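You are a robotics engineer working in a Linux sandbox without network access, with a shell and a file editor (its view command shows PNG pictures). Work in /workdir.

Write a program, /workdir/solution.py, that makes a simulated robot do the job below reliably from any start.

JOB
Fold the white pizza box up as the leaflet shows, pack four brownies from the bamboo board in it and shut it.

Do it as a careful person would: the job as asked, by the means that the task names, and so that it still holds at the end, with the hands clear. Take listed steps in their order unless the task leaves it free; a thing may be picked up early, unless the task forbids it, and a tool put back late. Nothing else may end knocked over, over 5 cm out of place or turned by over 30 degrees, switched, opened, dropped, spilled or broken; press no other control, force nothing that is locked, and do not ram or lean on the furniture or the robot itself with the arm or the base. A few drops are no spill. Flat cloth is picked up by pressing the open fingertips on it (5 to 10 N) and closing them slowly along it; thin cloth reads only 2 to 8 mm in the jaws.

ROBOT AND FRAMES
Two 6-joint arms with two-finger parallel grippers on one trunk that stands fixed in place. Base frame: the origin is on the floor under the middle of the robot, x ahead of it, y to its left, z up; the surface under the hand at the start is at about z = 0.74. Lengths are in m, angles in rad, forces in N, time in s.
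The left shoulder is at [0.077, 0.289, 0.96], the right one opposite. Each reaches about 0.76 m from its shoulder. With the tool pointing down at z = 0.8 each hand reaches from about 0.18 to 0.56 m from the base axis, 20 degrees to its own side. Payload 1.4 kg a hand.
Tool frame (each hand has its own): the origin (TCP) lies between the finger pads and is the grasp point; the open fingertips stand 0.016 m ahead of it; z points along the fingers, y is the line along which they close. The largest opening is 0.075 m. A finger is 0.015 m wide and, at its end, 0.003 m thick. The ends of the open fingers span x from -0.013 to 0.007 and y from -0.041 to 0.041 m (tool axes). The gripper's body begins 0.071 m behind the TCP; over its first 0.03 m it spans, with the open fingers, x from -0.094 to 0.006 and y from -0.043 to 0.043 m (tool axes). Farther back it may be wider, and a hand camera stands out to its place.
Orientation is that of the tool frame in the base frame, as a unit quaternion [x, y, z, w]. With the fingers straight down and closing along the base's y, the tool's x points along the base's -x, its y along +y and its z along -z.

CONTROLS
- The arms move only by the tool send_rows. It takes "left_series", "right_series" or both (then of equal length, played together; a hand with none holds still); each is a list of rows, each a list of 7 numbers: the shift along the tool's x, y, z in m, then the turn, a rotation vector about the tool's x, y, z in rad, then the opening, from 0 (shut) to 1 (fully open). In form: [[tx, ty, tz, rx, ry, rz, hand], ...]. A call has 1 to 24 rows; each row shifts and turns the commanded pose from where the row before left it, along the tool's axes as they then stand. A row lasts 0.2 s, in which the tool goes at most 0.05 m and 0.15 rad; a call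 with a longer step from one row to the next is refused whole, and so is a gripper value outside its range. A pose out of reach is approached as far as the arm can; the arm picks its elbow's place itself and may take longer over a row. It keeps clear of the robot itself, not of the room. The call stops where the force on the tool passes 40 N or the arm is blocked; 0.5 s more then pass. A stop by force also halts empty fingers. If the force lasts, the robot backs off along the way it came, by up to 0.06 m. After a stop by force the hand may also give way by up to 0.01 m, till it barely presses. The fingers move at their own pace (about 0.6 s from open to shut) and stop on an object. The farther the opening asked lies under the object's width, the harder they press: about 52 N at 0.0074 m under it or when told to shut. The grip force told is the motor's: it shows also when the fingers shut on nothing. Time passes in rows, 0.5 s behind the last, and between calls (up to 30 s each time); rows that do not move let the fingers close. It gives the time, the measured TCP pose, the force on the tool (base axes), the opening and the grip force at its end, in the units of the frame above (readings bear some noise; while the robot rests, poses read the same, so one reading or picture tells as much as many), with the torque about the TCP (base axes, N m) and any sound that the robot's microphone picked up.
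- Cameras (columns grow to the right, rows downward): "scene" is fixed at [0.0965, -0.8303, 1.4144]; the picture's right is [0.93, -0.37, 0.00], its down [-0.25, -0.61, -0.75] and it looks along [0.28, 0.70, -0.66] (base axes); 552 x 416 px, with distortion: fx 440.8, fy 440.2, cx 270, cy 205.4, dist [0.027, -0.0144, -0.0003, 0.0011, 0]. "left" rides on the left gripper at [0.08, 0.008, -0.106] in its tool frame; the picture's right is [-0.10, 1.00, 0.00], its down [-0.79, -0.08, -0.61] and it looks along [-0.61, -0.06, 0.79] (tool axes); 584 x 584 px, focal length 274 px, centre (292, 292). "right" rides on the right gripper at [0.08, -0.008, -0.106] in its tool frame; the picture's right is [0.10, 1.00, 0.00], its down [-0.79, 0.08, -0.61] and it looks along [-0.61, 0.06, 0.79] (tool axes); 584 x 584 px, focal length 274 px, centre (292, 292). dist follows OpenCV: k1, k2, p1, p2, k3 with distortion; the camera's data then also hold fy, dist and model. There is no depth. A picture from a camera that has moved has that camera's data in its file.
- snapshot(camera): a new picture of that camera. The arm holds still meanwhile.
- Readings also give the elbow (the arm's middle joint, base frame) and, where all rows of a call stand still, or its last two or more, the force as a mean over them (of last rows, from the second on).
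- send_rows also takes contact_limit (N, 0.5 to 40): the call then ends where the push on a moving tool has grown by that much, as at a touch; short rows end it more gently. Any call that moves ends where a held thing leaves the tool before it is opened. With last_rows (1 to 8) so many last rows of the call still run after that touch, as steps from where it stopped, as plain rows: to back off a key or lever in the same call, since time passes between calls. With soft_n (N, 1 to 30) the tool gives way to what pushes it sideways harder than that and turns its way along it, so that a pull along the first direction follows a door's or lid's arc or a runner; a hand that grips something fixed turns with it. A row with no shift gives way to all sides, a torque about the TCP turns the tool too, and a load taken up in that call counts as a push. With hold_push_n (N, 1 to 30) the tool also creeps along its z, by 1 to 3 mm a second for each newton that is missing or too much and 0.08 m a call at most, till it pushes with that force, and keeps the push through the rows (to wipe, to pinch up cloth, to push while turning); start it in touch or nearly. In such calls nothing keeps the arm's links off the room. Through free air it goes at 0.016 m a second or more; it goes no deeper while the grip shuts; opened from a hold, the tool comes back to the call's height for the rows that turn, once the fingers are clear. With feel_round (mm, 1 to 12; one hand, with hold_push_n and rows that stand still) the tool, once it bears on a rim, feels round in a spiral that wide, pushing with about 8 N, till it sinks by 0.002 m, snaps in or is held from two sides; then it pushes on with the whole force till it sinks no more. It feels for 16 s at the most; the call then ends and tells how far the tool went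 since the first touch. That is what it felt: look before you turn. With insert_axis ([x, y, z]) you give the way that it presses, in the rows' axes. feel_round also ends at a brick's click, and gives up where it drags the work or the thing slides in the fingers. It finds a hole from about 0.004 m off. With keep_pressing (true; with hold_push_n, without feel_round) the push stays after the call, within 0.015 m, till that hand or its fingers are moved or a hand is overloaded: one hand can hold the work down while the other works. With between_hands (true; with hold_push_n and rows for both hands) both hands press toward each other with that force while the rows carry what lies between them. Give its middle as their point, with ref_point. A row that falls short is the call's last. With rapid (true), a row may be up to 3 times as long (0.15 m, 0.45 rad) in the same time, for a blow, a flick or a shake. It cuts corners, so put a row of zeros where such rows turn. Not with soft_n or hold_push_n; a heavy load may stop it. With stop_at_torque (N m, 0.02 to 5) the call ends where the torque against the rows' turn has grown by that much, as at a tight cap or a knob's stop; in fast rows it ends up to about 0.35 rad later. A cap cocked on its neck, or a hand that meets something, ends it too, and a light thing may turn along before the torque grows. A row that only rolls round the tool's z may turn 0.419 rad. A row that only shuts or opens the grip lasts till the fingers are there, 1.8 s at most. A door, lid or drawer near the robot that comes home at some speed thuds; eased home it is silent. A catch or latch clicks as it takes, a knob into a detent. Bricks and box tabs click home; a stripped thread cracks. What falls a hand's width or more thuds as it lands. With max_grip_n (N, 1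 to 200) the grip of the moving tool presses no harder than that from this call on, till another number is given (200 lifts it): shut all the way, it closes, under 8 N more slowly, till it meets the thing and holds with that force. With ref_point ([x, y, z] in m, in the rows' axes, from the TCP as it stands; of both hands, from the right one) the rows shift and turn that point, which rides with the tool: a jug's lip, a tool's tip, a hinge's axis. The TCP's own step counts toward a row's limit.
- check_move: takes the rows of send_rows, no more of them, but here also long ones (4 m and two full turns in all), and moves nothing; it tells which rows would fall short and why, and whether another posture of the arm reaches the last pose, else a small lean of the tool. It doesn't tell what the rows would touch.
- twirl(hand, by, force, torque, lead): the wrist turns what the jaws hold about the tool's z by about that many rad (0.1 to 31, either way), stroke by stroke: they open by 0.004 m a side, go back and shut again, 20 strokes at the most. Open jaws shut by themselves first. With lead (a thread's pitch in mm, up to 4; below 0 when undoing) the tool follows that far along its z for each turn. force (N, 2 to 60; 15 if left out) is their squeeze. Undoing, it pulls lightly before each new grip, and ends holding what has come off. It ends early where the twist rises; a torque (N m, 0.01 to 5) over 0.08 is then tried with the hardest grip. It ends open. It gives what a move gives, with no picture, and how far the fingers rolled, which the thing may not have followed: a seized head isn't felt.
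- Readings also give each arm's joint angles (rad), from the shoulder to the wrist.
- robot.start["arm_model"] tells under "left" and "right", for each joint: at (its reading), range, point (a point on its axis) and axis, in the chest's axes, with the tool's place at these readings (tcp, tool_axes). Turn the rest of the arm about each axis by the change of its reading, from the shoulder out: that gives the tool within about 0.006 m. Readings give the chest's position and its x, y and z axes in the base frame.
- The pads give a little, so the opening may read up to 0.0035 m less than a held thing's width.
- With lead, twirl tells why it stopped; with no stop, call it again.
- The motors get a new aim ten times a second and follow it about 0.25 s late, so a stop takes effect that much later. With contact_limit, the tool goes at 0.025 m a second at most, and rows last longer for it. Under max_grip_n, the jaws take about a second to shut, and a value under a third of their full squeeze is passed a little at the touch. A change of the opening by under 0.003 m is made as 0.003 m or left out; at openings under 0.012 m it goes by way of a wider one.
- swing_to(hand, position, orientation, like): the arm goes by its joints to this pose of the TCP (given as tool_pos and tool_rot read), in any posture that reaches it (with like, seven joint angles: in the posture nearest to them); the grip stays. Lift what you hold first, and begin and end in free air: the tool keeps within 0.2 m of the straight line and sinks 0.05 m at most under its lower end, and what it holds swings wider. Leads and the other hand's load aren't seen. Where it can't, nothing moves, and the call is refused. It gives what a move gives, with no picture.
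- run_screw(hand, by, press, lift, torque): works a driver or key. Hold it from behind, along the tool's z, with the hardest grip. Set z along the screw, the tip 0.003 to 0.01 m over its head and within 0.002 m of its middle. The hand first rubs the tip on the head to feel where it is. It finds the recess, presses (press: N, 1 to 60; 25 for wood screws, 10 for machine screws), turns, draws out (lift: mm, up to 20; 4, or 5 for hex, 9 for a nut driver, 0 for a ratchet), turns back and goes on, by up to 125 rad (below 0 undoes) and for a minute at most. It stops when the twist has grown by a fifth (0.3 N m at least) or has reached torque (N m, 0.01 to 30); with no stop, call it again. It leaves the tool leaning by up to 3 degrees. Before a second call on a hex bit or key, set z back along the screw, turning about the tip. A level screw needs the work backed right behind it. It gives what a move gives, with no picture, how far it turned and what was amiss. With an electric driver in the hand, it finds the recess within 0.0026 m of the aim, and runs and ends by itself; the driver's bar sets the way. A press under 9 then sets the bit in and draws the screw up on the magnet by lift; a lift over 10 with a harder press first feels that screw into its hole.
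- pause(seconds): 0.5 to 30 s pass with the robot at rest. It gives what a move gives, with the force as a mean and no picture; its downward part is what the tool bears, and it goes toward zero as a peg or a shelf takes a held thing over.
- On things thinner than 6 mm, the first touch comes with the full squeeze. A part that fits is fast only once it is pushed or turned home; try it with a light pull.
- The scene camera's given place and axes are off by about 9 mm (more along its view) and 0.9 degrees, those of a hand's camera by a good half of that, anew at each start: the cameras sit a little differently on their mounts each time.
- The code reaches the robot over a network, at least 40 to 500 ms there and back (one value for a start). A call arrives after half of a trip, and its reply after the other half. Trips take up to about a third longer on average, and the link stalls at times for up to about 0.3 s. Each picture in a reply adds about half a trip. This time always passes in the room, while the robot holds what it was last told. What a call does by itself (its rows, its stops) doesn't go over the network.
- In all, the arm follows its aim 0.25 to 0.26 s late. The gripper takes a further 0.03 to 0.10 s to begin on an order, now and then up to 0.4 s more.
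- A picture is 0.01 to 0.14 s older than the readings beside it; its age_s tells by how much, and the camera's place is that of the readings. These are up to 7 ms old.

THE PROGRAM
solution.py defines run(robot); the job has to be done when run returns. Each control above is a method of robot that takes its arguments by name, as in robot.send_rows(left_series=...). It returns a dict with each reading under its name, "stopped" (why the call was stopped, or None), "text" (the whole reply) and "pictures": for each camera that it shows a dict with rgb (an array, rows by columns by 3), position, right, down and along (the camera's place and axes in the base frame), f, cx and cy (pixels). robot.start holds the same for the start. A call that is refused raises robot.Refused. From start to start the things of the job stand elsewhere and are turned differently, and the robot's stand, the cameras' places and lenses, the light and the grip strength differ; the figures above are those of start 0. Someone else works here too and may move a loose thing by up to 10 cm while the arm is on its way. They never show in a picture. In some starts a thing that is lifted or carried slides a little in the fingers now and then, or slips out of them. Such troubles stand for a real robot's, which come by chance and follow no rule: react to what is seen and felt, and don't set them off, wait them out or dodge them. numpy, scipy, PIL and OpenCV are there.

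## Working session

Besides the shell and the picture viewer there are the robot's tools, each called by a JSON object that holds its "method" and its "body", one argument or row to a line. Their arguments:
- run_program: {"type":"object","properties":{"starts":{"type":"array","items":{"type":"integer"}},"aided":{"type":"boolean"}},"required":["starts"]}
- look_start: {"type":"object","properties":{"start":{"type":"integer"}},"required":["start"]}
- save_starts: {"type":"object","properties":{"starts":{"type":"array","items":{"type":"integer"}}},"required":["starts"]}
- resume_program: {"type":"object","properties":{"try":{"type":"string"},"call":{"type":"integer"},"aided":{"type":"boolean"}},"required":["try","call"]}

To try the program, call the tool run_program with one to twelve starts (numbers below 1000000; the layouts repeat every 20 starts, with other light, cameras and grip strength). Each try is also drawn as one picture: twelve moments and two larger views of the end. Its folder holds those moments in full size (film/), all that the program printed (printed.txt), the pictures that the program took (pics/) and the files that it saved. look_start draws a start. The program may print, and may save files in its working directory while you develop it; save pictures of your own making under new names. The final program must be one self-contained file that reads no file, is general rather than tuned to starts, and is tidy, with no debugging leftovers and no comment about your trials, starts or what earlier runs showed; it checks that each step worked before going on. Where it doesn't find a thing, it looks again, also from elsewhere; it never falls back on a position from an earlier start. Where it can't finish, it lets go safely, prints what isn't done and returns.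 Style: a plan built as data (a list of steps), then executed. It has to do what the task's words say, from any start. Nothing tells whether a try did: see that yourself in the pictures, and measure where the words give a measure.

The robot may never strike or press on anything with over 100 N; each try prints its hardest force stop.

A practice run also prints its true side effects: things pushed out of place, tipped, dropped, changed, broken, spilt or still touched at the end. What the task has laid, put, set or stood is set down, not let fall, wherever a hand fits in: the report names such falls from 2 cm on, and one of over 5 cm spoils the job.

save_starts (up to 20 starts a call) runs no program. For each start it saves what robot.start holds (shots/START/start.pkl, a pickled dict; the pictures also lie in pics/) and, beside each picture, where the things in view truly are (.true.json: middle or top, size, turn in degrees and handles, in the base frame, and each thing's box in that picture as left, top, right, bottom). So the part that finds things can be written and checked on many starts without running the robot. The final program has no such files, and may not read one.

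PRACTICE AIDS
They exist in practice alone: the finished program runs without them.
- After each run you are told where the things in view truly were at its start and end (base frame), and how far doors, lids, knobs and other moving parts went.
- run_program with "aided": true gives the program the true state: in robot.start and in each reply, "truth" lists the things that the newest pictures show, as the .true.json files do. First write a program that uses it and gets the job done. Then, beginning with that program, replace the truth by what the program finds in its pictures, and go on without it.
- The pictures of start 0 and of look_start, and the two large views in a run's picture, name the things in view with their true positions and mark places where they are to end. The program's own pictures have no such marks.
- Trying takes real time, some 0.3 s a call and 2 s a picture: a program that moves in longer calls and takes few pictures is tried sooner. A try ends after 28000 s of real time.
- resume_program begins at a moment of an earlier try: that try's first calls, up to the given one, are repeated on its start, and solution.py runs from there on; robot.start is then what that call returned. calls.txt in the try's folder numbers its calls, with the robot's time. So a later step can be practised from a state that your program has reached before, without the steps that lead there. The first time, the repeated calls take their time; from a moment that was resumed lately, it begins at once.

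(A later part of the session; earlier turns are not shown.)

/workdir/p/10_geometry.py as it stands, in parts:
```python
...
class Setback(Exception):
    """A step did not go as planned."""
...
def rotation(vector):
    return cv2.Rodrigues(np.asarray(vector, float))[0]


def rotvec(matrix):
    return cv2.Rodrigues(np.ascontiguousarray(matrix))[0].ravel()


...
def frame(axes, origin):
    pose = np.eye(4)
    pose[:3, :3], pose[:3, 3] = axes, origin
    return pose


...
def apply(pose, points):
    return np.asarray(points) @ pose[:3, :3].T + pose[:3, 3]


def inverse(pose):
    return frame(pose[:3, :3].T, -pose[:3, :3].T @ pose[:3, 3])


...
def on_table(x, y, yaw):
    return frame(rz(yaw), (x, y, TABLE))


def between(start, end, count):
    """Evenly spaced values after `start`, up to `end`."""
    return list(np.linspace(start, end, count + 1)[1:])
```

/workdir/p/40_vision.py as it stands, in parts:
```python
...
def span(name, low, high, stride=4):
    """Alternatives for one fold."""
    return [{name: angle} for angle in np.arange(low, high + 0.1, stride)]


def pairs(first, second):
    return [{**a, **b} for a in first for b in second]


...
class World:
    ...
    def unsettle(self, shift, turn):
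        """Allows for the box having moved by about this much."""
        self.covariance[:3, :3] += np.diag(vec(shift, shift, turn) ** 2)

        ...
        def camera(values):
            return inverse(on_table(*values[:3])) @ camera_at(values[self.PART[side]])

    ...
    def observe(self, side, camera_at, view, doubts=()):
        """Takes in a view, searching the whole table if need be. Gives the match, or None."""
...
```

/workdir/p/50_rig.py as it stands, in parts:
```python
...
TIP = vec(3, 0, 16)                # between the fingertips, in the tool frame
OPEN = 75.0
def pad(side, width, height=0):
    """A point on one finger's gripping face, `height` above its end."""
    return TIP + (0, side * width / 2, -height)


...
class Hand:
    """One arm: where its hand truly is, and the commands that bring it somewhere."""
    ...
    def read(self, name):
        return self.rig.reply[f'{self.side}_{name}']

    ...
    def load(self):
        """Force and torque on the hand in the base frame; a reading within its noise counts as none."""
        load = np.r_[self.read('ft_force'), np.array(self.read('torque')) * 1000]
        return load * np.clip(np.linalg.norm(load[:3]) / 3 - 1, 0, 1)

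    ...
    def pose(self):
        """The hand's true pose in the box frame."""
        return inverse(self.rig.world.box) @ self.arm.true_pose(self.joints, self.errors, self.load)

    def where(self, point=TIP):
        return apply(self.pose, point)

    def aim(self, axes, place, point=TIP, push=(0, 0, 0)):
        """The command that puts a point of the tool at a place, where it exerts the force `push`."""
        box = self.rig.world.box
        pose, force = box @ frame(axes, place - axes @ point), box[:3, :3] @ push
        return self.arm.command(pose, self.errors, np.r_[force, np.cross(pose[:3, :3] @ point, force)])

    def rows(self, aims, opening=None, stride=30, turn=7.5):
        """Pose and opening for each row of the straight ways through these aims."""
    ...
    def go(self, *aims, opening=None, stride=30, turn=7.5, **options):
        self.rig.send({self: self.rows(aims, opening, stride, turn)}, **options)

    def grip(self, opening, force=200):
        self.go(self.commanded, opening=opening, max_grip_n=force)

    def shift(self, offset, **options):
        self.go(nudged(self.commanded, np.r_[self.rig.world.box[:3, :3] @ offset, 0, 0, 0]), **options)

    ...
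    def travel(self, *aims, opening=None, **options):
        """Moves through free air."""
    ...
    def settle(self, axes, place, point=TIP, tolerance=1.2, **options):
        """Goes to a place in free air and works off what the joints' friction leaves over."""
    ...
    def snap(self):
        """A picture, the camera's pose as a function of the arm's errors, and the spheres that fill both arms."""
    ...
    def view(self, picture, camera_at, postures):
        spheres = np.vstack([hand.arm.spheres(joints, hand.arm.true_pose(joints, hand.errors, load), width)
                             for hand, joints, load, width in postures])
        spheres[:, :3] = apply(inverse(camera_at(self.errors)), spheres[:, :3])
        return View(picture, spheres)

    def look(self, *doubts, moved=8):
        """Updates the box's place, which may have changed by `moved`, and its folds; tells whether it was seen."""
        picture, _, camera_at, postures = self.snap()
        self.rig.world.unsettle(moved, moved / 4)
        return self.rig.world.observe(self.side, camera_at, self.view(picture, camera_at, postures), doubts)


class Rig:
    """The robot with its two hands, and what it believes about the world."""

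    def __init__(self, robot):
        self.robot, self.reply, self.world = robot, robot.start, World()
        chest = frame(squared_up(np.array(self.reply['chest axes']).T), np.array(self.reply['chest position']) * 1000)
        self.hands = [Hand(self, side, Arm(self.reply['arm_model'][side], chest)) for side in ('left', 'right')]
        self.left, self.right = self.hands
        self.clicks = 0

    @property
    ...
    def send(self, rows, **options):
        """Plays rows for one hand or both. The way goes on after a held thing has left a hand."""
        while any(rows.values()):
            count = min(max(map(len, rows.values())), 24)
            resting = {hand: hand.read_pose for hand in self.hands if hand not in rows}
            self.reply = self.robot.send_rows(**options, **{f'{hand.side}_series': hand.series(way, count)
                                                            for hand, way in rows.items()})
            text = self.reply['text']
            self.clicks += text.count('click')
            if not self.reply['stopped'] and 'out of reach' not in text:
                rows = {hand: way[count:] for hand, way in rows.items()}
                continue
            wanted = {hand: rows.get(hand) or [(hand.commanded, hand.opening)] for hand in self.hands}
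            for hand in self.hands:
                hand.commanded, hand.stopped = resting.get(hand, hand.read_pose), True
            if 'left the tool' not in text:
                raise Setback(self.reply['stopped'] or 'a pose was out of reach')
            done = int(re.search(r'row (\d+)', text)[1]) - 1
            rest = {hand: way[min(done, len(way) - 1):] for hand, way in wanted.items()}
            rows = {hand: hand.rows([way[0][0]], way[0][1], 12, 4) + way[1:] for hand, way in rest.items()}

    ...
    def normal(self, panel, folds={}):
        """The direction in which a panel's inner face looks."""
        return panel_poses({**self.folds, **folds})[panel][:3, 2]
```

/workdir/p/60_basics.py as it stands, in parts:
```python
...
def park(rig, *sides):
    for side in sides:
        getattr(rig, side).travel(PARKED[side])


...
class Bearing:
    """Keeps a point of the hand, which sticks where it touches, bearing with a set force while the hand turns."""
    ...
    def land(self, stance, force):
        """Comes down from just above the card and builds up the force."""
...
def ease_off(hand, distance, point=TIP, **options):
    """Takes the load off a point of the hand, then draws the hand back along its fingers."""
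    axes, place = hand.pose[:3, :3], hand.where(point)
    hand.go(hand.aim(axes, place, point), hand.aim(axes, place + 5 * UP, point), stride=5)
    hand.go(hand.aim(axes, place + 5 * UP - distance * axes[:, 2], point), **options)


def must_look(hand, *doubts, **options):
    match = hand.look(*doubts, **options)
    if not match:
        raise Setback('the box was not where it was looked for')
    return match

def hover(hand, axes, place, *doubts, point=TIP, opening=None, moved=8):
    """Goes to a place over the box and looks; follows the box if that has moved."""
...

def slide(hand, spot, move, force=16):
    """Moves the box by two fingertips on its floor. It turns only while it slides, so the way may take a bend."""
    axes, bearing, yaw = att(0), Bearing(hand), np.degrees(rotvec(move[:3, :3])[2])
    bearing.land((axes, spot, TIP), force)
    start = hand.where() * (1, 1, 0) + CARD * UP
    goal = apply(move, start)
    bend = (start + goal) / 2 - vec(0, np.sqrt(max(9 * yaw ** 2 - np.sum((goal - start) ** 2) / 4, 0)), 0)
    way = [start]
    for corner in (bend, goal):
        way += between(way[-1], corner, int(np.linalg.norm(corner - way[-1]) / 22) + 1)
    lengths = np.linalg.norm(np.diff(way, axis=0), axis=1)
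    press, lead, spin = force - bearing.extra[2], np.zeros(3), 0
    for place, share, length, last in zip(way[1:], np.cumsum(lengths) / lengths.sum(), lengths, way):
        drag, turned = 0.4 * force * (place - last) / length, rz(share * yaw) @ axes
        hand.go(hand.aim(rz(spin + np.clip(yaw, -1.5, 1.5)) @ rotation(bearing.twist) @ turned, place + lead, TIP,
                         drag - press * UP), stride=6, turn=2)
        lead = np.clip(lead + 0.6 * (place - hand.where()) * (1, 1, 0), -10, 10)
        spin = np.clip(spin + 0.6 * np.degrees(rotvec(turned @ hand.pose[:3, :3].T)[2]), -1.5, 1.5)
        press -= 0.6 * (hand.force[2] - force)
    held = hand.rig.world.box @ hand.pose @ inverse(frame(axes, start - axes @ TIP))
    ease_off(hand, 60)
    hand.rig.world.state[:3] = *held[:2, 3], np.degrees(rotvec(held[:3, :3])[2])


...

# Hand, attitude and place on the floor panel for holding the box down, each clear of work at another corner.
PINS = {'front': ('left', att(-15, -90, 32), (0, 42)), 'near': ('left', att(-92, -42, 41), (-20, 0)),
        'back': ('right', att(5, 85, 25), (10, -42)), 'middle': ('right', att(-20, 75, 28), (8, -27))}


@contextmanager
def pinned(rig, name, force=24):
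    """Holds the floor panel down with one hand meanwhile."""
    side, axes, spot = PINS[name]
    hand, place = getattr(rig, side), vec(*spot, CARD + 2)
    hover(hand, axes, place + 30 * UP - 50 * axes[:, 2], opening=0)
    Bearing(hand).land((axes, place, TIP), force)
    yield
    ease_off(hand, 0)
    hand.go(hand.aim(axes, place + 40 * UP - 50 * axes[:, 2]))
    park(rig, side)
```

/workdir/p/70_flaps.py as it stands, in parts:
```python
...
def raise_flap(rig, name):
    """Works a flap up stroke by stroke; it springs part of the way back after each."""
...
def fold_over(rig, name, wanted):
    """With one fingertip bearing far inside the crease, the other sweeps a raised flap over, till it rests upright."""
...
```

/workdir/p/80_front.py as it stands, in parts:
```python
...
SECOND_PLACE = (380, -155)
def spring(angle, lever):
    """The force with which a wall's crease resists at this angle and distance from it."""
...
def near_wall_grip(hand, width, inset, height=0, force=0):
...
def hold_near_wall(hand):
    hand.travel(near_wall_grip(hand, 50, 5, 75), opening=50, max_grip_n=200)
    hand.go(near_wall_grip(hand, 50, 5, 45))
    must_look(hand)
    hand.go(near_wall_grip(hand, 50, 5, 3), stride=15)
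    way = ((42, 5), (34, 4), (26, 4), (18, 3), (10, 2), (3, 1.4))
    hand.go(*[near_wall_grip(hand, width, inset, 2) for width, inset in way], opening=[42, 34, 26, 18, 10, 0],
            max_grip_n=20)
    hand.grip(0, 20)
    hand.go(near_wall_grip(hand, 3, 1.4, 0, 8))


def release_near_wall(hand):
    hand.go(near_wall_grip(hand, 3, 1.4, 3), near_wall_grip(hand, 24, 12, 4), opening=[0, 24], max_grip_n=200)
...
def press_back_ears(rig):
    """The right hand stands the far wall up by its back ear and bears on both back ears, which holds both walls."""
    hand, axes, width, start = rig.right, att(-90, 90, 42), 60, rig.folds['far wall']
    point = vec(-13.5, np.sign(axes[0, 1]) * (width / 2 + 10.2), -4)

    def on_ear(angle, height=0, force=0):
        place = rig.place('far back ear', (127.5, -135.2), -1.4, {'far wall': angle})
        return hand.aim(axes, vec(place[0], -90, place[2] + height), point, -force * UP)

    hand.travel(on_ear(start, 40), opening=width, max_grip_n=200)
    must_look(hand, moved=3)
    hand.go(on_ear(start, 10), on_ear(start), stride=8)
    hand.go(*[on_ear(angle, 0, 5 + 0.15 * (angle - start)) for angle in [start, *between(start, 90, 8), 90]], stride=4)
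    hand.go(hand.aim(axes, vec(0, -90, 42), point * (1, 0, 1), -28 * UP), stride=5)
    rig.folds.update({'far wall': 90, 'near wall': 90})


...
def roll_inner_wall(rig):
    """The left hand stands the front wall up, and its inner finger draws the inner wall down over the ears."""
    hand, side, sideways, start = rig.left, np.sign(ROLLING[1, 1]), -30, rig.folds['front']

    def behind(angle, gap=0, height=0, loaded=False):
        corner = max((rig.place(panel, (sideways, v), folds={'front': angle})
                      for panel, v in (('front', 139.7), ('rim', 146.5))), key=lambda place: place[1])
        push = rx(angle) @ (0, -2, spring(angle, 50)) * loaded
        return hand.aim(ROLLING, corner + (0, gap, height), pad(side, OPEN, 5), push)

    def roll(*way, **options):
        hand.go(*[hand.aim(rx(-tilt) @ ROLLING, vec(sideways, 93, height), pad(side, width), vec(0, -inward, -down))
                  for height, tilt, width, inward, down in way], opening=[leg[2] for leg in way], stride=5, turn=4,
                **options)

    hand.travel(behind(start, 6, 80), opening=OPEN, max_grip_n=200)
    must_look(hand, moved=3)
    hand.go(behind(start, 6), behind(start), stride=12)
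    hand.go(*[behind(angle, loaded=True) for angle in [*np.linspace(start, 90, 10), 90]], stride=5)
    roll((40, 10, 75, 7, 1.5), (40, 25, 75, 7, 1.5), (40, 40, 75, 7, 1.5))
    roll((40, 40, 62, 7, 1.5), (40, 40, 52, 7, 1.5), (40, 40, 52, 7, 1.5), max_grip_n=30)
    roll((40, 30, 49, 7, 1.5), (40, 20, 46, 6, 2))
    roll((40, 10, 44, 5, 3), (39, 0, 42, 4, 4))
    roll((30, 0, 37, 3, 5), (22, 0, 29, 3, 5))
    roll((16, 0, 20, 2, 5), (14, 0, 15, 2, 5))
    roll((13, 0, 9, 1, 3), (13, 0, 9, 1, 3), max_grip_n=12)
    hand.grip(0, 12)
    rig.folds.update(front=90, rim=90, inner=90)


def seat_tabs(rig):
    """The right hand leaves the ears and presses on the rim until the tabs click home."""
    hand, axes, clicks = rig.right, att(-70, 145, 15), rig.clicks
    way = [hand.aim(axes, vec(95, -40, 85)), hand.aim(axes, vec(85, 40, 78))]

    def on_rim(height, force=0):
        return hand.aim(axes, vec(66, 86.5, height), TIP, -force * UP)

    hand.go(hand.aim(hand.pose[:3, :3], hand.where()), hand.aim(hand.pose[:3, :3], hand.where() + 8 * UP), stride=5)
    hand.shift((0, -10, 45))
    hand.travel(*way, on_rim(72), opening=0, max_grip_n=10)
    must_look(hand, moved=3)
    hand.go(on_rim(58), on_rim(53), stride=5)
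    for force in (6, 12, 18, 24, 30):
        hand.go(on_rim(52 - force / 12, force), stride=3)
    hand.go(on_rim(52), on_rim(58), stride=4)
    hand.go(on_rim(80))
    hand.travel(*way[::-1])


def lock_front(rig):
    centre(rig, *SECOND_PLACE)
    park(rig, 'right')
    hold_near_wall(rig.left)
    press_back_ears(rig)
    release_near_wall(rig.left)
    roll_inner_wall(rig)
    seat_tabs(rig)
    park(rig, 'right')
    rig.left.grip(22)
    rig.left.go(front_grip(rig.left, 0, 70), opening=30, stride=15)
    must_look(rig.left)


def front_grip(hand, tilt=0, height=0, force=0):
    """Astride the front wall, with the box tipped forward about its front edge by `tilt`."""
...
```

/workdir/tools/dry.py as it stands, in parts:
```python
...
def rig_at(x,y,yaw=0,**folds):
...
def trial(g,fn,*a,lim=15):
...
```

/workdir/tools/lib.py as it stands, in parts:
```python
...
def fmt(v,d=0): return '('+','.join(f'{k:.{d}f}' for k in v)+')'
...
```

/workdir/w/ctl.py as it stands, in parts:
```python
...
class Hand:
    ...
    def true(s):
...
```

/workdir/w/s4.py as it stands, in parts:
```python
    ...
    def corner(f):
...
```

View /workdir/tmp/a.png

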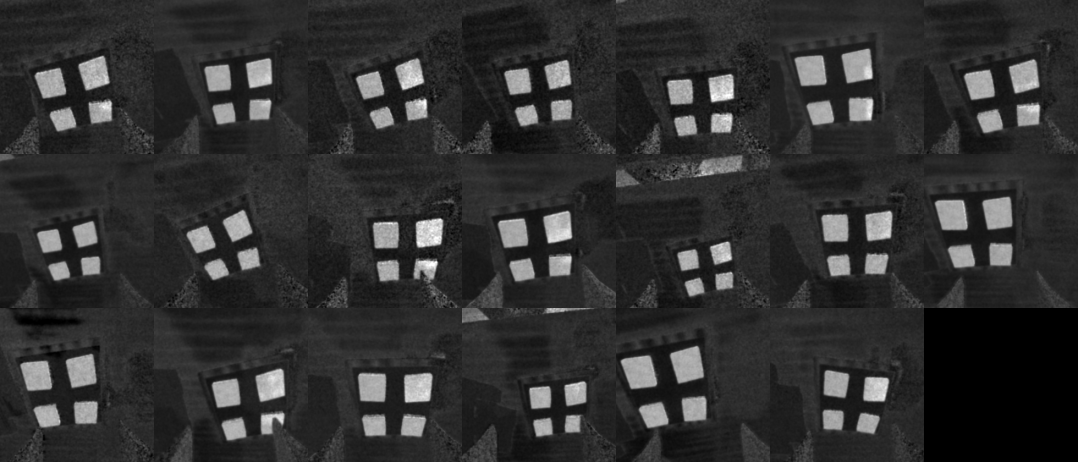

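```bash
cd /workdir; python3 - <<'E'
def sub(f,a,b):
    s=open(f).read(); assert s.count(a)==1,(f,a,s.count(a)); open(f,'w').write(s.replace(a,b))
def cut(f,a,b,new):
    s=open(f).read(); i=s.index(a); j=s.index(b,i) if b else len(s); open(f,'w').write(s[:i]+new+s[j:])
f='p/60_basics.py'
cut(f,'def slide(',None,'''# Hand, attitude and place on the floor panel for holding the box down, each clear of work at another corner.
PINS = {'front': ('left', att(-15, -90, 32), (0, 42)), 'near': ('left', att(-92, -42, 41), (-20, 0)),
        'back': ('right', att(-8, 62, 25), (-3, -50)), 'middle': ('right', att(-42, 70, 33), (2, -27))}


@contextmanager
def pinned(rig, name, force=24):
    """Holds the floor panel down with one hand meanwhile."""
    side, axes, spot = PINS[name]
    hand, place = getattr(rig, side), vec(*spot, CARD + 2)
    hover(hand, axes, place + 30 * UP - 50 * axes[:, 2], opening=0)
    Bearing(hand).land((axes, place, TIP), force)
    yield
    ease_off(hand, 0)
    hand.go(hand.aim(axes, hand.where() + 35 * UP - 50 * axes[:, 2]))
    park(rig, side)


def follow(hand, held):
    """Takes the box to have moved with the hand since this had the pose `held`."""
    world = hand.rig.world
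    box = world.box @ hand.pose @ inverse(held)
    world.state[:3] = *apply(box, held[:3, 3])[:2], np.degrees(rotvec(box[:3, :3])[2])
    world.state[:2] -= (world.box[:3, :3] @ held[:3, 3])[:2]


def slide(hand, spot, move, force=16):
    """Moves the box by two fingertips that press on the card."""
    axes, bearing, yaw = att(0), Bearing(hand), np.degrees(rotvec(move[:3, :3])[2])
    bearing.land((axes, spot, TIP), force)
    held, start = hand.pose, hand.where() * (1, 1, 0) + CARD * UP
    way = apply(move, start) - start
    press, lead = force - bearing.extra[2], np.zeros(3)
    for share in between(0, 1, int(np.linalg.norm(way) / 30) + 2):
        hand.go(hand.aim(rz(share * yaw) @ rotation(bearing.twist) @ axes, start + share * way + lead, TIP,
                         0.4 * force * way / np.linalg.norm(way) - press * UP), stride=10, turn=3)
        lead = np.clip(lead + 0.6 * (start + share * way - hand.where()) * (1, 1, 0), -10, 10)
        press -= 0.6 * (hand.force[2] - force)
    follow(hand, held)
    ease_off(hand, 70)


def offset_from(rig, x, y):
    """How far the box stands from this place of the table, and how far it is turned."""
    return np.abs(rig.world.state[:2] - (x, y)).max(), abs(rig.world.state[2])


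def centre(rig, x, y):
    """Slides the box by its flat lid to this place. To turn it square, the other hand pins the floor as a pivot."""
    hand, spot, pivot = rig.right, vec(0, -230, CARD), vec(*PINS['front'][2], 0)
    can_turn = max(rig.folds['far front ear'], rig.folds['near front ear']) < 30

    def there(reach, turn):
        return offset_from(rig, x, y)[0] < reach and (offset_from(rig, x, y)[1] < turn or not can_turn)

    if there(12, 4.5):
        return
    for _ in range(6):
        hover(hand, att(0), spot + 85 * UP, opening=OPEN)
        if there(9, 4):
            return
        if can_turn and offset_from(rig, x, y)[1] > 3 and offset_from(rig, x, y)[0] < 35:
            with pinned(rig, 'front', 10):
                turn = rz(-rig.world.state[2])
                slide(hand, spot, frame(turn, pivot - turn @ pivot))
        else:
            slide(hand, spot, inverse(rig.world.box) @ on_table(x, y, rig.world.state[2]))
    raise Setback('the box could not be slid to its place')


def drag(hand, x, y):
    """Brings the box, which the hand grips by a wall, to this place of the table and turns it square."""
    held = hand.pose
    hand.rig.world.state[:3] = x, y, 0
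    hand.go(hand.aim(held[:3, :3], held[:3, 3], np.zeros(3)), stride=10, turn=2.5)
    follow(hand, held)


''')
f='p/80_front.py'
sub(f,'''    centre(rig, *SECOND_PLACE)
    park(rig, 'right')
    hold_near_wall(rig.left)
''','''    park(rig, 'right')
    hold_near_wall(rig.left)
''')
sub(f,'''    hand.grip(0, 20)
    hand.go(near_wall_grip(hand, 3, 1.4, 0, 8))
''','''    hand.grip(0, 20)
    drag(hand, *SECOND_PLACE)
    hand.go(near_wall_grip(hand, 3, 1.4, 0, 8))
    hand.rig.folds['near wall'] = 88
''')
sub(f,"rig.folds.update(front=90, rim=90, inner=90)\n","rig.folds.update(front=90, rim=60, inner=120)\n")
sub(f,'''    must_look(hand, moved=3)
    hand.go(on_rim(58)''','''    hand.look(moved=2)
    hand.go(on_rim(58)''')
sub(f,'''    hand.go(on_rim(80))
    hand.travel(*way[::-1])
''','''    hand.go(on_rim(80))
    hand.travel(*way[::-1])
    rig.folds.update(rim=90, inner=90)
''')
sub('p/50_rig.py',"        self.clicks = 0\n","        self.clicks, self.carrying = 0, False\n")
sub('p/50_rig.py',"if 'left the tool' not in text:","if 'left the tool' not in text or self.carrying:")
sub('p/50_rig.py',"The way goes on after a held thing has left a hand.","Card that slips from a hand does not end the way.")
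sub('p/50_rig.py','''        self.rig.world.unsettle(moved, moved / 4)
        return self.rig.world.observe(self.side, camera_at, self.view(picture, camera_at, postures), doubts)
''','''        self.rig.world.unsettle(moved, moved / 4)
        return self.rig.world.observe(self.side, camera_at, self.view(picture, camera_at, postures), doubts)

    def sight(self):
        """A view and its camera's pose in the box frame."""
        picture, _, camera_at, postures = self.snap()
        return self.view(picture, camera_at, postures), inverse(self.rig.world.box) @ camera_at(self.errors)
''')
E
cat > p/85_lid.py <<'E'
# ---------------------------------------------------------------- the lid

def crease_wing(rig, name):
    centre(rig, *SECOND_PLACE)
    raise_flap(rig, name)
    fold_over(rig, name, 80)


def crease_flap(rig):
    centre(rig, *SECOND_PLACE)
    raise_flap(rig, 'flap')


def hold_front(rig):
    """The left hand takes the box by its front wall and sets it in its place."""
    hand = rig.left
    hand.travel(front_grip(hand, 0, 75), opening=34, max_grip_n=200)
    must_look(hand, moved=15)
    hand.go(front_grip(hand, 0, 50), front_grip(hand), stride=15)
    hand.grip(0, 15)
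    if not 5 < hand.width < 16:
        raise Setback('the front wall is not between the fingers')
    drag(hand, *SECOND_PLACE)


def release_front(hand):
    hand.grip(28)
    hand.go(front_grip(hand, 0, 75), stride=20)


def raise_lid(rig):
    """The left hand tips the box so that the right one gets under the lid, which it then lifts with the back wall."""
    left, right, axes, point = rig.left, rig.right, att(-105, 75, 45), vec(7, 0, 16)

    def under(back, lid, out=1):
        place = rig.place('lid', (0, -288), out, {'back': back, 'lid': lid})
        return right.aim(axes, vec(0, place[1], max(place[2], 35)), point)

    park(rig, 'right')
    hold_front(rig)
    right.travel(right.aim(att(-80, 70, 15), vec(0, -365, 120)), opening=0, max_grip_n=10)
    left.go(*[front_grip(left, tilt) for tilt in (5, 10, 15)], turn=3)
    right.go(right.aim(att(-100, 70, 35), vec(0, -345, 40)), right.aim(axes, vec(0, -310, 35)),
             right.aim(axes, vec(0, -283, 35)), stride=15)
    left.go(*[front_grip(left, tilt) for tilt in (10, 5, 0)], front_grip(left, 0, 0, 4), turn=3)
    right.go(*[under(*folds) for folds in between((5, 5), (45, 13), 5) + between((45, 13), (82, 16), 5)], stride=15)
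    right.go(*[under(*folds) for folds in between((82, 16), (40, 6), 5)], under(34, 3, 25), stride=20)
    right.shift((0, -75, 10))
    release_front(left)
    rig.folds.update(back=33, lid=3)
    park(rig, 'right')
    hover(left, CARRY, vec(0, 30, 110), pairs(span('back', 0, 48), span('lid', 0, 8)))
    if rig.folds['back'] < 20:
        raise Setback('the lid did not come up')


E
cat > p/90_pack.py <<'E'
# ---------------------------------------------------------------- brownies

CARRY = att(-90, -90, 35)
SIDE, THICKNESS, BOARD = 50, 20, 12
SLOTS = [vec(33, -33), vec(-33, -33), vec(33, 33), vec(-33, 33)]
# Base-frame places from which the left hand searches the board and the table around it.
LOOKOUTS = [(385, 90, 900), (385, 200, 900), (470, 120, 900), (310, 120, 900), (385, 0, 900)]


def brownies_in(view, camera, levels):
    """Pose in the box frame of the bottom of each brownie in a view; its size tells on which level it lies."""
    red, green, blue = np.moveaxis(np.log(cv2.GaussianBlur(view.rgb, (0, 0), 1) + 20), -1, 0)
    redness = red - 1.5 * green + 0.5 * blue
    tops = ((redness > np.median(redness) + 0.1) & (view.clear > 0.5)).astype(np.uint8)
    tops = cv2.morphologyEx(cv2.morphologyEx(tops, cv2.MORPH_OPEN, np.ones((3, 3))), cv2.MORPH_CLOSE, np.ones((3, 3)))
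    found = []
    for contour in cv2.findContours(tops, cv2.RETR_EXTERNAL, cv2.CHAIN_APPROX_NONE)[0]:
        rays, fits = view.rays(contour[:, 0].astype(float)) @ camera[:3, :3].T, []
        if len(rays) < 60 or rays[:, 2].max() > -0.2:
            continue
        for level in levels:
            outline = (camera[:2, 3] + rays[:, :2] * (level + THICKNESS - camera[2, 3]) / rays[:, 2:]).astype(np.float32)
            middle, sides, yaw = cv2.minAreaRect(outline)
            if min(sides) > SIDE - 12 and max(sides) < SIDE + 9 and cv2.contourArea(outline) > 0.75 * np.prod(sides):
                fits.append((abs(max(sides) - SIDE), frame(rz((yaw + 45) % 90 - 45), (*middle, level))))
        if fits:
            found.append(min(fits, key=lambda fit: fit[0])[1])
    return found


def in_box(pose):
    return np.abs(pose[:2, 3]).max() < 80


def packed_brownies(rig):
    """Looks into the box."""
    hover(rig.left, CARRY, vec(0, 10, 105), opening=68)
    return [pose for pose in brownies_in(*rig.left.sight(), [CARD]) if in_box(pose)]


def next_brownie(rig):
    """The nearest brownie outside the box."""
    hand = rig.left
    for place in LOOKOUTS:
        hand.travel(frame(CARRY, place), opening=68, max_grip_n=200)
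        found = [pose for pose in brownies_in(*hand.sight(), [BOARD]) if not in_box(pose) and pose[1, 3] > 95]
        if found:
            return min(found, key=lambda pose: pose[1, 3])
    raise Setback('no further brownie was found')


def astride(hand, brownie, height):
    """The jaws on both sides of a brownie, or so much higher."""
    return hand.aim(brownie[:3, :3] @ CARRY, apply(brownie, (0, -3, 5 + height)))


def pick_up(hand, brownie):
    levels = [CARD] if in_box(brownie) else [BOARD, 0]
    for _ in range(4):
        hand.travel(astride(hand, brownie, 62), opening=66, max_grip_n=200)
        found = brownies_in(*hand.sight(), levels)
        if not found:
            raise Setback('the brownie was lost from sight')
        before, brownie = brownie, min(found, key=lambda pose: np.linalg.norm(pose[:2, 3] - brownie[:2, 3]))
        if np.linalg.norm(before[:2, 3] - brownie[:2, 3]) < 20:
            break
    hand.settle(brownie[:3, :3] @ CARRY, apply(brownie, (0, -3, 29)), tolerance=2, opening=62, stride=20)
    hand.shift(-24 * UP, stride=10)
    hand.grip(0, 3)
    if abs(hand.width - SIDE) > 6:
        raise Setback('the brownie is not between the fingers')
    return brownie


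def set_down(hand, brownie, slot):
    """Carries a gripped brownie to a slot; it passes just above the front wall."""
    goal, clear = frame(np.eye(3), (*slot, CARD)), 25 if in_box(brownie) else 66
    hand.rig.carrying = True
    hand.go(astride(hand, brownie, 12), stride=8)
    way = [] if in_box(brownie) else [astride(hand, frame(np.eye(3), (slot[0], 125, 0)), clear)]
    hand.go(astride(hand, brownie, clear - brownie[2, 3]), *way, astride(hand, goal, clear - CARD), stride=25)
    hand.settle(CARRY, vec(slot[0], slot[1] - 3, CARD + 30), tolerance=2, stride=15)
    hand.shift(-26 * UP, stride=8)
    hand.rig.carrying = False
    hand.grip(hand.width + 9)
    hand.go(hand.aim(CARRY, vec(slot[0], slot[1] + 15, 85)), stride=20)


def pack(rig, count):
    """Sees to it that so many brownies lie in the box, each in a slot."""
    for _ in range(count + 2):
        packed = packed_brownies(rig)
        gaps = np.array([[np.abs(pose[:2, 3] - slot).max() for slot in SLOTS] for pose in packed]).reshape(-1, 4)
        if len(packed) == 4 or len(packed) >= count and gaps.min(1).max() < 8:
            return
        free = np.flatnonzero((gaps >= 8).all(0))
        if len(packed) and gaps.min(1).max() >= 8:
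            stray = gaps.min(1).argmax()
            brownie, slot = packed[stray], free[gaps[stray, free].argmin()]
        else:
            brownie, slot = next_brownie(rig), free[0]
        set_down(rig.left, pick_up(rig.left, brownie), SLOTS[slot])
    raise Setback('the brownies do not lie in their places')


E
cat > p/95_shut.py <<'E'
# ---------------------------------------------------------------- shutting the box

POKING = att(0, -90, 50)
BRACING = att(0, 90, 41)


def hold_rim(rig):
    hand = rig.left
    hover(hand, POKING, vec(0, 115, 100), opening=0)
    hand.go(hand.aim(POKING, vec(0, 87, 62)), hand.aim(POKING, vec(0, 87, 54)), stride=8)
    hand.go(hand.aim(POKING, vec(0, 87, 53), TIP, -20 * UP), stride=4)


def swing_lid_over(rig):
    """One finger of the right hand pushes the lid over from behind; the other comes to brace the back wall."""
    hand, rest = rig.right, rig.folds['lid']

    def behind(back, lid, along, tilt, width, out=1.5):
        folds, azimuth = {'back': back, 'lid': lid}, np.interp(tilt, (42, 55), (90, 70))
        return hand.aim(att(azimuth - 90, azimuth, tilt), rig.place('lid', (0, -140 - along), out, folds),
                        pad(1, width + 3), spring(max(lid - rest, 0), along) * rig.normal('lid', folds))

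    way = [(rig.folds['back'], rest, 140, 55, 0), (90, 15, 110, 55, 0), (90, 22, 75, 55, 30), (90, 32, 55, 52, 64),
           (90, 48, 52, 46, 64), (90, 62, 50, 41, 64)]
    hand.travel(hand.aim(att(-20, 70, 55), vec(0, -360, 130)), opening=0, max_grip_n=200)
    hand.go(behind(*way[0][:2], 215, 55, 0, 30), behind(*way[0], 25))
    hand.go(behind(*way[0]), stride=10)
    for start, end in zip(way, way[1:]):
        stages = between(start, end, 4)
        hand.go(*[behind(*stage) for stage in stages], opening=[stage[4] for stage in stages], stride=10, turn=4)
        peek(rig)
    rig.folds.update(back=90, lid=62)


def tuck_flap(rig):
    """The left hand bends the flap in until its edge is behind the front wall, and lowers the lid."""
    left, right, lever = rig.left, rig.right, 22

    def on_flap(lid, flap, out=2):
        return rig.place('flap', (0, -313.4 - lever), out, {'lid': lid, 'flap': flap})

    left.go(left.aim(POKING, vec(0, 87, 53)), left.aim(POKING, vec(0, 92, 60)), stride=5)
    left.go(left.aim(POKING, vec(0, 135, 80)), left.aim(POKING, vec(0, 125, 135)), stride=15)
    must_look(left, pairs(span('lid', 48, 76, 2), span('flap', 44, 64)), moved=4)
    start, leads = (rig.folds['lid'], rig.folds['flap']), {left: np.zeros(3), right: np.zeros(3)}
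    left.go(left.aim(POKING, on_flap(*start, 15)), left.aim(POKING, on_flap(*start)), stride=8)
    for lid, flap in between(start, (68, 80), 3) + between((68, 80), (72, 106), 4) + between((72, 106), (81, 103), 4):
        push = max(flap - start[1], 0) * 2.2 / lever * rig.normal('flap', {'lid': lid, 'flap': flap})
        goals = {left: (POKING, on_flap(lid, flap), TIP, push),
                 right: (BRACING, vec(0, -93.5, 32), pad(-1, 64), vec(0, -push[1], -2))}
        rig.send({hand: hand.rows([hand.aim(axes, place + leads[hand], point, force)], None, 5, 3)
                  for hand, (axes, place, point, force) in goals.items()})
        for hand, (_, place, point, _) in goals.items():
            leads[hand] = np.clip(leads[hand] + 0.8 * (place - hand.where(point)), -25, 25)
        peek(rig)
    away = [left.aim(POKING, on_flap(81, 90) + 2 * UP), left.aim(POKING, on_flap(81, 90, 20) + 10 * UP)]
    rig.send({left: left.rows(away, None, 4),
              right: right.rows([right.aim(BRACING, vec(0, -93.5, 32), pad(-1, 64))], None, 4)})
    peek(rig)


def press_lid(rig):
    left, right, axes = rig.left, rig.right, att(0, -90, 30)
    left.go(left.aim(axes, vec(0, 105, 105)), left.aim(axes, vec(0, 65, 100)), stride=15)
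    left.go(*[left.aim(axes, vec(0, 70, height), TIP, -force * UP) for height, force in ((75, 0), (62, 3), (53, 6))],
            stride=4)
    peek(rig)
    left.go(left.aim(axes, vec(0, 70, 53)), left.aim(axes, vec(0, 80, 120)), stride=10)
    right.shift((0, -10, 5))
    right.shift(-100 * BRACING[:, 2])
    rig.folds.update(lid=90, flap=90)
    peek(rig)


def shut(rig):
    hold_rim(rig)
    swing_lid_over(rig)
    tuck_flap(rig)
    press_lid(rig)


E
cat > tmp/t4.py <<'E'
exec(open('tools/dry.py').read())
peek=lambda *a:None
for yaw in (-20,10):
    for x,y in ((376,-173),(403,-208),(420,-238)):
        g=rig_at(x,y,yaw); print(x,y,yaw,end=' ')
        def f(g):
            hover(g.right,att(0),vec(0,-230,88))
            with pinned(g,'front',10): t=rz(-yaw); p=vec(0,42,0); slide(g.right,vec(0,-230,2.8),frame(t,p-t@p))
        trial(g,f)
E
python3 tmp/t4.py | cut -c1-250
```

```text
376 -173 -20 f {'arms': (166, 'ease_off:74', (22, 34))}
403 -208 -20 SETBACK a pose is out of reach of the left hand
f {'arms': (391, 'hover:87', (24, 34))}
420 -238 -20 SETBACK a pose is out of reach of the left hand
f {'arms': (395, 'hover:87', (24, 34))}
376 -173 10 f {'arms': (191, '<lambda>:42', (22, 34))}
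403 -208 10 f {'arms': (191, '<lambda>:42', (22, 34))}
420 -238 10 f {'arms': (191, '<lambda>:42', (22, 34))}
```

```bash
cd /workdir; python3 - <<'E'
def sub(f,a,b):
    s=open(f).read(); assert s.count(a)==1,(f,a,s.count(a)); open(f,'w').write(s.replace(a,b))
f='p/60_basics.py'
sub(f,"    hand, place = getattr(rig, side), vec(*spot, CARD + 2)\n","    hand, axes, place = getattr(rig, side), rz(-rig.world.state[2]) @ axes, vec(*spot, CARD + 2)\n")
sub(f,"    hand.go(hand.aim(axes, hand.where() + 35 * UP - 50 * axes[:, 2]))\n","    hand.shift(35 * UP - 50 * hand.pose[:3, 2])\n")
sub(f,"offset_from(rig, x, y)[0] < 35","offset_from(rig, x, y)[0] < 20")
E
python3 tmp/t4.py | cut -c1-250
cat > tmp/t5.py <<'E'
exec(open('tools/dry.py').read())
peek=lambda *a:None
Hand.grip=lambda s,o,f=200:s.go(s.commanded,opening=o if o else 10)
E4={f'{a}_{b}_ear':93 for a in('far','near') for b in('front','back')}
for x,y,yaw in ((385,-205,0),(397,-217,-7),(397,-217,7),(373,-193,7),(373,-193,-7)):
    print(x,y,yaw); centre=lambda *a:None
    g=rig_at(x,y,yaw,far_wall=54,near_wall=54)
    for e in EARS: trial(g,fold_ear,e,lim=8)
    g.folds.update(rim=25,inner=64); trial(g,raise_front,lim=8); trial(g,hold_near_wall.__class__(hold_near_wall.__code__,globals()) and (lambda g:hold_near_wall(g.left)),lim=8)
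E
python3 tmp/t5.py | cut -c1-200 | grep -v "'arms': ([0-9][0-9][0-9]*, '[a-z_<>]*:[0-9]*', ([0-9]*, [0-9]*))}$" ; python3 - <<'E'
exec(open('tools/lib.py').read())
import json
for k in range(20):
    T=json.load(open(glob.glob(f'shots/{k}/pics/*scene.true.json')[0])); T=T if isinstance(T,list) else [v for v in T.values() if isinstance(v,list)][0]
    b=[t for t in T if t['name']=='white pizza box'][0]; print(k,fmt(A(b['centre'][:2])*1000),round((b['yaw']+360)%360-180),end='; ')
E
```

```text
376 -173 -20 f {'arms': (190, 'ease_off:74', (22, 34))}
403 -208 -20 f {'arms': (190, 'ease_off:74', (22, 34))}
420 -238 -20 SETBACK a pose is out of reach of the left hand
f {'arms': (395, 'hover:87', (24, 34))}
376 -173 10 f {'arms': (179, '<lambda>:42', (22, 34))}
403 -208 10 f {'arms': (179, '<lambda>:42', (22, 34))}
420 -238 10 f {'arms': (179, '<lambda>:42', (22, 34)), 'joint l': (-75, 'park:17', '(26,94,-73,159,90,16)')}
385 -205 0
397 -217 -7
397 -217 7
373 -193 7
373 -193 -7
0 (397,-187) -2; 1 (383,-185) 8; 2 (385,-203) 4; 3 (383,-200) 8; 4 (401,-180) 10; 5 (389,-178) -8; 6 (383,-198) 1; 7 (381,-199) -6; 8 (376,-173) 4; 9 (396,-202) -15; 10 (388,-185) -6; 11 (388,-208) 4; 12 (403,-195) 7; 13 (401,-188) 5; 14 (381,-180) 6; 15 (387,-203) -1; 16 (379,-194) -6; 17 (388,-186) -20; 18 (387,-205) -4; 19 (376,-186) -9; 
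```

```bash
cd /workdir; cat > tools/extra.py <<'E'

ALL=[(survey,),(raise_wall,'near wall'),(raise_wall,'far wall'),*[(fold_ear,e) for e in EARS],(curl_inner_wall,),(raise_front,),(lock_front,),(crease_wing,'far wing'),(crease_wing,'near wing'),(crease_flap,),(raise_lid,),*[(pack,n) for n in (1,2,3,4)],(shut,)]
def FROM(a,b=None):
    N=[' '.join(map(str,(s[0].__name__,*s[1:]))) for s in ALL]; i=[k for k,n in enumerate(N) if n.startswith(a)][0]
    return ALL[i:[k for k,n in enumerate(N) if n.startswith(b)][-1]+1 if b else None]
E
./b "*ALL"
```

```text
(no output)
```

{"method": "run_program", "body": {
  "starts": [17,4],
  "aided": true
}}

```text
start 17: the program ran to its end; ended at 194 s after 133 calls; force stops 0; side effects: none; picture: runs/062_start17/film.png
truly, at the start (base frame, m): white pizza box middle [0.388, -0.186, 0.741], turned 160.0 degrees; brownie middle [0.338, 0.173, 0.762], turned -84.0 degrees; white pizza box inside top [0.387, -0.187, 0.743], turned 160.0 degrees; brownie middle [0.425, 0.089, 0.762], turned -86.0 degrees; brownie middle [0.423, 0.175, 0.762], turned -93.0 degrees; brownie middle [0.339, 0.088, 0.762], turned -91.0 degrees; white pizza box right side middle [0.283, -0.148, 0.741], turned to 0.0 degrees (shut 90.0, open 0.0); white pizza box right back ear middle [0.245, -0.257, 0.741], turned to 0.0 degrees (shut 90.0, open 0.0); white pizza box right front ear middle [0.323, -0.038, 0.741], turned to -0.0 degrees (shut 90.0, open 0.0); bamboo board middle [0.381, 0.131, 0.746], turned -88.0 degrees; white pizza box front wall middle [0.427, -0.077, 0.741], turned to -0.0 degrees (shut 90.0, open 0.0); white pizza box back wall middle [0.348, -0.295, 0.741], turned to -0.0 degrees (shut 90.0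, open 0.0); white pizza box wall top middle [0.436, -0.051, 0.741], turned to -0.0 degrees (shut 90.0, open 0.0); white pizza box inner wall middle [0.445, -0.026, 0.741], turned to 0.0 degrees (shut 90.0, open 0.0); white pizza box left side middle [0.492, -0.223, 0.741], turned to 0.0 degrees (shut 90.0, open 0.0); white pizza box right lid wing middle [0.215, -0.368, 0.741], turned to 0.0 degrees (shut 90.0, open 0.0)
truly, at the end (base frame, m): white pizza box middle [0.394, -0.205, 0.742], turned 177.0 degrees; white pizza box inside top [0.394, -0.207, 0.743], turned 177.0 degrees; white pizza box lid middle [0.383, -0.431, 0.741], turned to 0.0 degrees (shut 90.0, open 0.0); white pizza box lid flap middle [0.377, -0.537, 0.742], turned to 0.1 degrees (shut 90.0, open 0.0); white pizza box left lid wing middle [0.483, -0.44, 0.742], turned to 0.1 degrees (shut 90.0, open 0.0); white pizza box right lid wing middle [0.282, -0.429, 0.742], turned to 0.1 degrees (shut 90.0, open 0.0); white pizza box back wall middle [0.388, -0.321, 0.742], turned to -0.0 degrees (shut 90.0, open 0.0); white pizza box left back ear middle [0.499, -0.326, 0.742], turned to 0.0 degrees (shut 90.0, open 0.0); white pizza box right back ear middle [0.278, -0.315, 0.742], turned to 0.0 degrees (shut 90.0, open 0.0); white pizza box left side middle [0.505, -0.211, 0.742], turned to 0.0 degrees (shut 90.0, open 0.0); white pizza box right side middle [0.284, -0.2, 0.742], turned to 0.0 degrees (shut 90.0, open 0.0); white pizza box inner wall middle [0.403, -0.036, 0.742], turned to -0.0 degrees (shut 90.0, open 0.0); white pizza box right front ear middle [0.29, -0.082, 0.742], turned to 0.0 degrees (shut 90.0, open 0.0); white pizza box wall top middle [0.402, -0.063, 0.742], turned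 to -0.0 degrees (shut 90.0, open 0.0); white pizza box front wall middle [0.401, -0.09, 0.742], turned to 0.0 degrees (shut 90.0, open 0.0); white pizza box left front ear middle [0.511, -0.094, 0.742], turned to 0.0 degrees (shut 90.0, open 0.0)
truly, parts that move: white pizza box right side turns from 90 (shut) to 0 (open) degrees: 0 at the start, 0 to 0 on the way, 0 at the end; white pizza box right back ear turns from 90 (shut) to 0 (open) degrees: 0 at the start, 0 to 0 on the way, 0 at the end; white pizza box right front ear turns from 90 (shut) to 0 (open) degrees: -0 at the start, -0 to -0 on the way, 0 at the end; white pizza box front wall turns from 90 (shut) to 0 (open) degrees: -0 at the start, -0 to -0 on the way, 0 at the end; white pizza box back wall turns from 90 (shut) to 0 (open) degrees: -0 at the start, -0 to -0 on the way, -0 at the end; white pizza box wall top turns from 90 (shut) to 0 (open) degrees: -0 at the start, -0 to -0 on the way, -0 at the end; white pizza box inner wall turns from 90 (shut) to 0 (open) degrees: 0 at the start, 0 to 0 on the way, -0 at the end; white pizza box left side turns from 90 (shut) to 0 (open) degrees: 0 at the start, 0 to 0 on the way, 0 at the end

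start 4: the program ran to its end; ended at 217 s after 148 calls; force stops 0; side effects: none; picture: runs/062_start4/film.png
truly, at the start (base frame, m): white pizza box middle [0.401, -0.18, 0.741], turned -170.0 degrees; brownie middle [0.341, 0.088, 0.762], turned -93.0 degrees; white pizza box inside top [0.401, -0.182, 0.743], turned -170.0 degrees; brownie middle [0.427, 0.086, 0.762], turned -88.0 degrees; brownie middle [0.343, 0.173, 0.762], turned -86.0 degrees; brownie middle [0.428, 0.172, 0.762], turned -95.0 degrees; bamboo board middle [0.385, 0.13, 0.746], turned -90.0 degrees; white pizza box right side middle [0.292, -0.2, 0.741], turned to 0.0 degrees (shut 90.0, open 0.0); white pizza box front wall middle [0.38, -0.066, 0.741], turned to -0.0 degrees (shut 90.0, open 0.0); white pizza box right front ear middle [0.271, -0.085, 0.741], turned to -0.0 degrees (shut 90.0, open 0.0); white pizza box wall top middle [0.376, -0.039, 0.741], turned to -0.0 degrees (shut 90.0, open 0.0); white pizza box back wall middle [0.422, -0.294, 0.741], turned to -0.0 degrees (shut 90.0, open 0.0); white pizza box inner wall middle [0.371, -0.013, 0.741], turned to 0.0 degrees (shut 90.0, open 0.0); white pizza box right back ear middle [0.313, -0.313, 0.741], turned to 0.0 degrees (shut 90.0, open 0.0); white pizza box left side middle [0.51, -0.161, 0.741], turned to 0.0 degrees (shut 90.0, open 0.0); white pizza box left front ear middle [0.489, -0.045, 0.741], turned to -0.0 degrees (shut 90.0, open 0.0)
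truly, at the end (base frame, m): white pizza box middle [0.374, -0.206, 0.742], turned -176.0 degrees; brownie middle [0.341, 0.088, 0.762], turned -93.0 degrees; white pizza box inside top [0.374, -0.208, 0.743], turned -176.0 degrees; brownie middle [0.427, 0.086, 0.762], turned -88.0 degrees; brownie middle [0.343, 0.173, 0.762], turned -86.0 degrees; brownie middle [0.428, 0.172, 0.762], turned -95.0 degrees; white pizza box lid middle [0.389, -0.432, 0.741], turned to -0.0 degrees (shut 90.0, open 0.0); white pizza box right lid wing middle [0.289, -0.442, 0.742], turned to 0.1 degrees (shut 90.0, open 0.0); white pizza box left lid wing middle [0.49, -0.429, 0.742], turned to 0.1 degrees (shut 90.0, open 0.0); white pizza box lid flap middle [0.396, -0.538, 0.742], turned to 0.0 degrees (shut 90.0, open 0.0); white pizza box back wall middle [0.382, -0.322, 0.741], turned to -0.0 degrees (shut 90.0, open 0.0); white pizza box right back ear middle [0.272, -0.329, 0.742], turned to 0.0 degrees (shut 90.0, open 0.0); white pizza box left back ear middle [0.492, -0.314, 0.742], turned to 0.0 degrees (shut 90.0, open 0.0); bamboo board middle [0.385, 0.13, 0.746], turned -90.0 degrees; white pizza box right side middle [0.264, -0.214, 0.742], turned to 0.0 degrees (shut 90.0, open 0.0); white pizza box left side middle [0.485, -0.199, 0.742], turned to 0.0 degrees (shut 90.0, open 0.0)
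truly, parts that move: white pizza box right side turns from 90 (shut) to 0 (open) degrees: 0 at the start, 0 to 0 on the way, 0 at the end; white pizza box front wall turns from 90 (shut) to 0 (open) degrees: -0 at the start, -0 to -0 on the way, 0 at the end; white pizza box right front ear turns from 90 (shut) to 0 (open) degrees: -0 at the start, -0 to -0 on the way, 0 at the end; white pizza box wall top turns from 90 (shut) to 0 (open) degrees: -0 at the start, -0 to -0 on the way, -0 at the end; white pizza box back wall turns from 90 (shut) to 0 (open) degrees: -0 at the start, -0 to -0 on the way, -0 at the end; white pizza box inner wall turns from 90 (shut) to 0 (open) degrees: 0 at the start, 0 to 0 on the way, -0 at the end; white pizza box right back ear turns from 90 (shut) to 0 (open) degrees: 0 at the start, 0 to 0 on the way, 0 at the end; white pizza box left side turns from 90 (shut) to 0 (open) degrees: 0 at the start, 0 to 0 on the way, 0 at the end
```

```bash
cd /workdir; ./lg 062_start17 "raise_wall" | head -42; ./lg 062_start4 "raise_wall" | head -16
```

```text
== raise_wall near wall @33 t48
35 look R 228/228 s0 d(1,-1,0) | box=(388,-186)-20
37 look L 299/311 s0 d(-3,1,0)
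45 slide R(7,-228,3) e(-12,-2,0) r(0,3,1) F(-6,-2,11) w75 g0 | box=(389,-186)-19
46 slide R(22,-225,4) e(-23,-2,1) r(0,5,0) F(-8,-2,12) w75 g0 | box=(392,-186)-17
47 slide R(38,-222,4) e(-28,-4,1) r(-1,6,0) F(-8,-2,13) w75 g0 | box=(395,-187)-15
48 slide R(53,-220,4) e(-31,-6,1) r(-1,7,-1) F(-9,-4,17) w75 g0 | box=(398,-188)-13
49 slide R(76,-214,4) e(-26,-5,1) r(-2,6,-1) F(-5,-2,16) w75 g0 | box=(402,-189)-10
54 __exit__ L(14,61,85) e(-1,26,75) F(4,-3,0) w0 g44
57 look R 224/230 s21 d(12,-8,-8)
59 look L 340/344 s3 d(-1,1,0)
66 slide R(14,-228,3) e(-1,1,0) r(0,0,-1) F(-3,-2,10) w75 g0 | box=(405,-190)-8
67 slide R(16,-227,3) e(-16,1,1) r(0,3,-1) F(-9,-1,14) w75 g0 | box=(407,-191)-7
68 slide R(36,-226,4) e(-19,1,1) r(0,4,-2) F(-6,-1,13) w75 g0 | box=(411,-192)-5
73 __exit__ L(2,63,86) e(-4,25,75) F(1,-1,-1) w0 g43 | box=(412,-192)-4
76 look R 218/218 s2 d(4,-4,-2)
81 slide R(-5,-236,2) e(4,-1,-1) r(0,-1,-1) F(7,3,17) w75 g0 | box=(408,-196)-5
82 slide R(-13,-239,2) e(7,-1,0) r(0,-2,-1) F(7,2,17) w75 g0 | box=(403,-199)-6
83 slide R(-25,-244,2) e(8,-1,0) r(0,-2,-1) F(7,0,14) w75 g0 | box=(394,-203)-7
87 look R 223/223 s0 d(3,2,-1)
89 look L 336/346 s1 d(-2,0,0)
97 slide R(2,-228,3) e(-10,2,0) r(0,2,-1) F(-7,-1,10) w75 g0 | box=(396,-203)-6
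98 slide R(10,-228,3) e(-18,3,1) r(0,4,-1) F(-9,-1,11) w75 g0 | box=(398,-203)-5
99 slide R(17,-227,4) e(-26,4,1) r(0,6,-2) F(-9,0,15) w75 g0 | box=(399,-204)-4
104 __exit__ L(3,63,87) e(-4,26,76) F(3,-2,0) w0 g43 | box=(400,-204)-3
107 look R 221/221 s3 d(10,-5,-1)
109 look L 337/340 s7 d(-7,3,0)
116 slide R(0,-227,3) e(-7,2,0) r(0,1,-1) F(-7,0,9) w75 g0 | box=(401,-204)-3
117 slide R(2,-227,3) e(-16,3,1) r(0,3,-2) F(-9,0,16) w75 g0 | box=(402,-204)-2
122 __exit__ L(2,63,87) e(0,24,77) r(0,-1,0) F(5,-4,-2) w0 g44 | box=(402,-205)-2
125 look R 226/226 s1 d(6,-5,0)
129 slide R(1,-232,2) e(9,-1,-1) r(0,-2,0) F(7,1,18) w75 g0
130 slide R(-6,-233,2) e(16,-3,-1) r(0,-3,-1) F(9,0,18) w75 g0 | box=(395,-205)-3
SETBACK the box could not be slid to its place
== end @132 t194
 box=(394,-205)-3
== raise_wall near wall @33 t49
35 look R 242/242 s0 d(0,-1,0) | box=(401,-180)10
40 slide R(-5,-235,3) e(4,1,0) r(0,-1,-1) F(8,3,18) w75 g0 | box=(397,-187)10
41 slide R(-17,-242,3) e(4,2,0) r(0,-1,-1) F(8,3,15) w75 g0 | box=(391,-195)9
42 slide R(-30,-252,3) e(2,0,0) r(0,-1,0) F(6,2,14) w75 g0 | box=(383,-204)8
46 look R 258/258 s2 d(7,4,-2) | box=(382,-205)8
48 look L 350/350 s1 d(1,2,0)
58 slide R(-2,-231,2) e(15,-2,-1) r(0,-3,-1) F(9,-3,19) w75 g0
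59 slide R(-4,-232,3) e(35,-5,0) r(0,-8,-1) F(12,-1,19) w75 g0
60 slide R(-18,-231,3) e(35,-7,0) r(-1,-8,-2) F(10,-2,17) w75 g0 | box=(379,-205)6
65 __exit__ L(-35,64,85) e(-2,25,75) F(-1,-1,-1) w0 g40
68 look R 274/274 s31 d(-28,-1,8)
70 look L 352/352 s7 d(2,0,0)
80 slide R(-1,-230,2) e(7,-1,0) r(0,-2,0) F(8,-3,17) w75 g0
81 slide R(-2,-230,2) e(22,-2,0) r(0,-5,-1) F(9,-3,18) w75 g0
82 slide R(-10,-230,2) e(29,-3,-1) r(0,-7,-1) F(10,-1,17) w75 g0 | box=(376,-205)5
```

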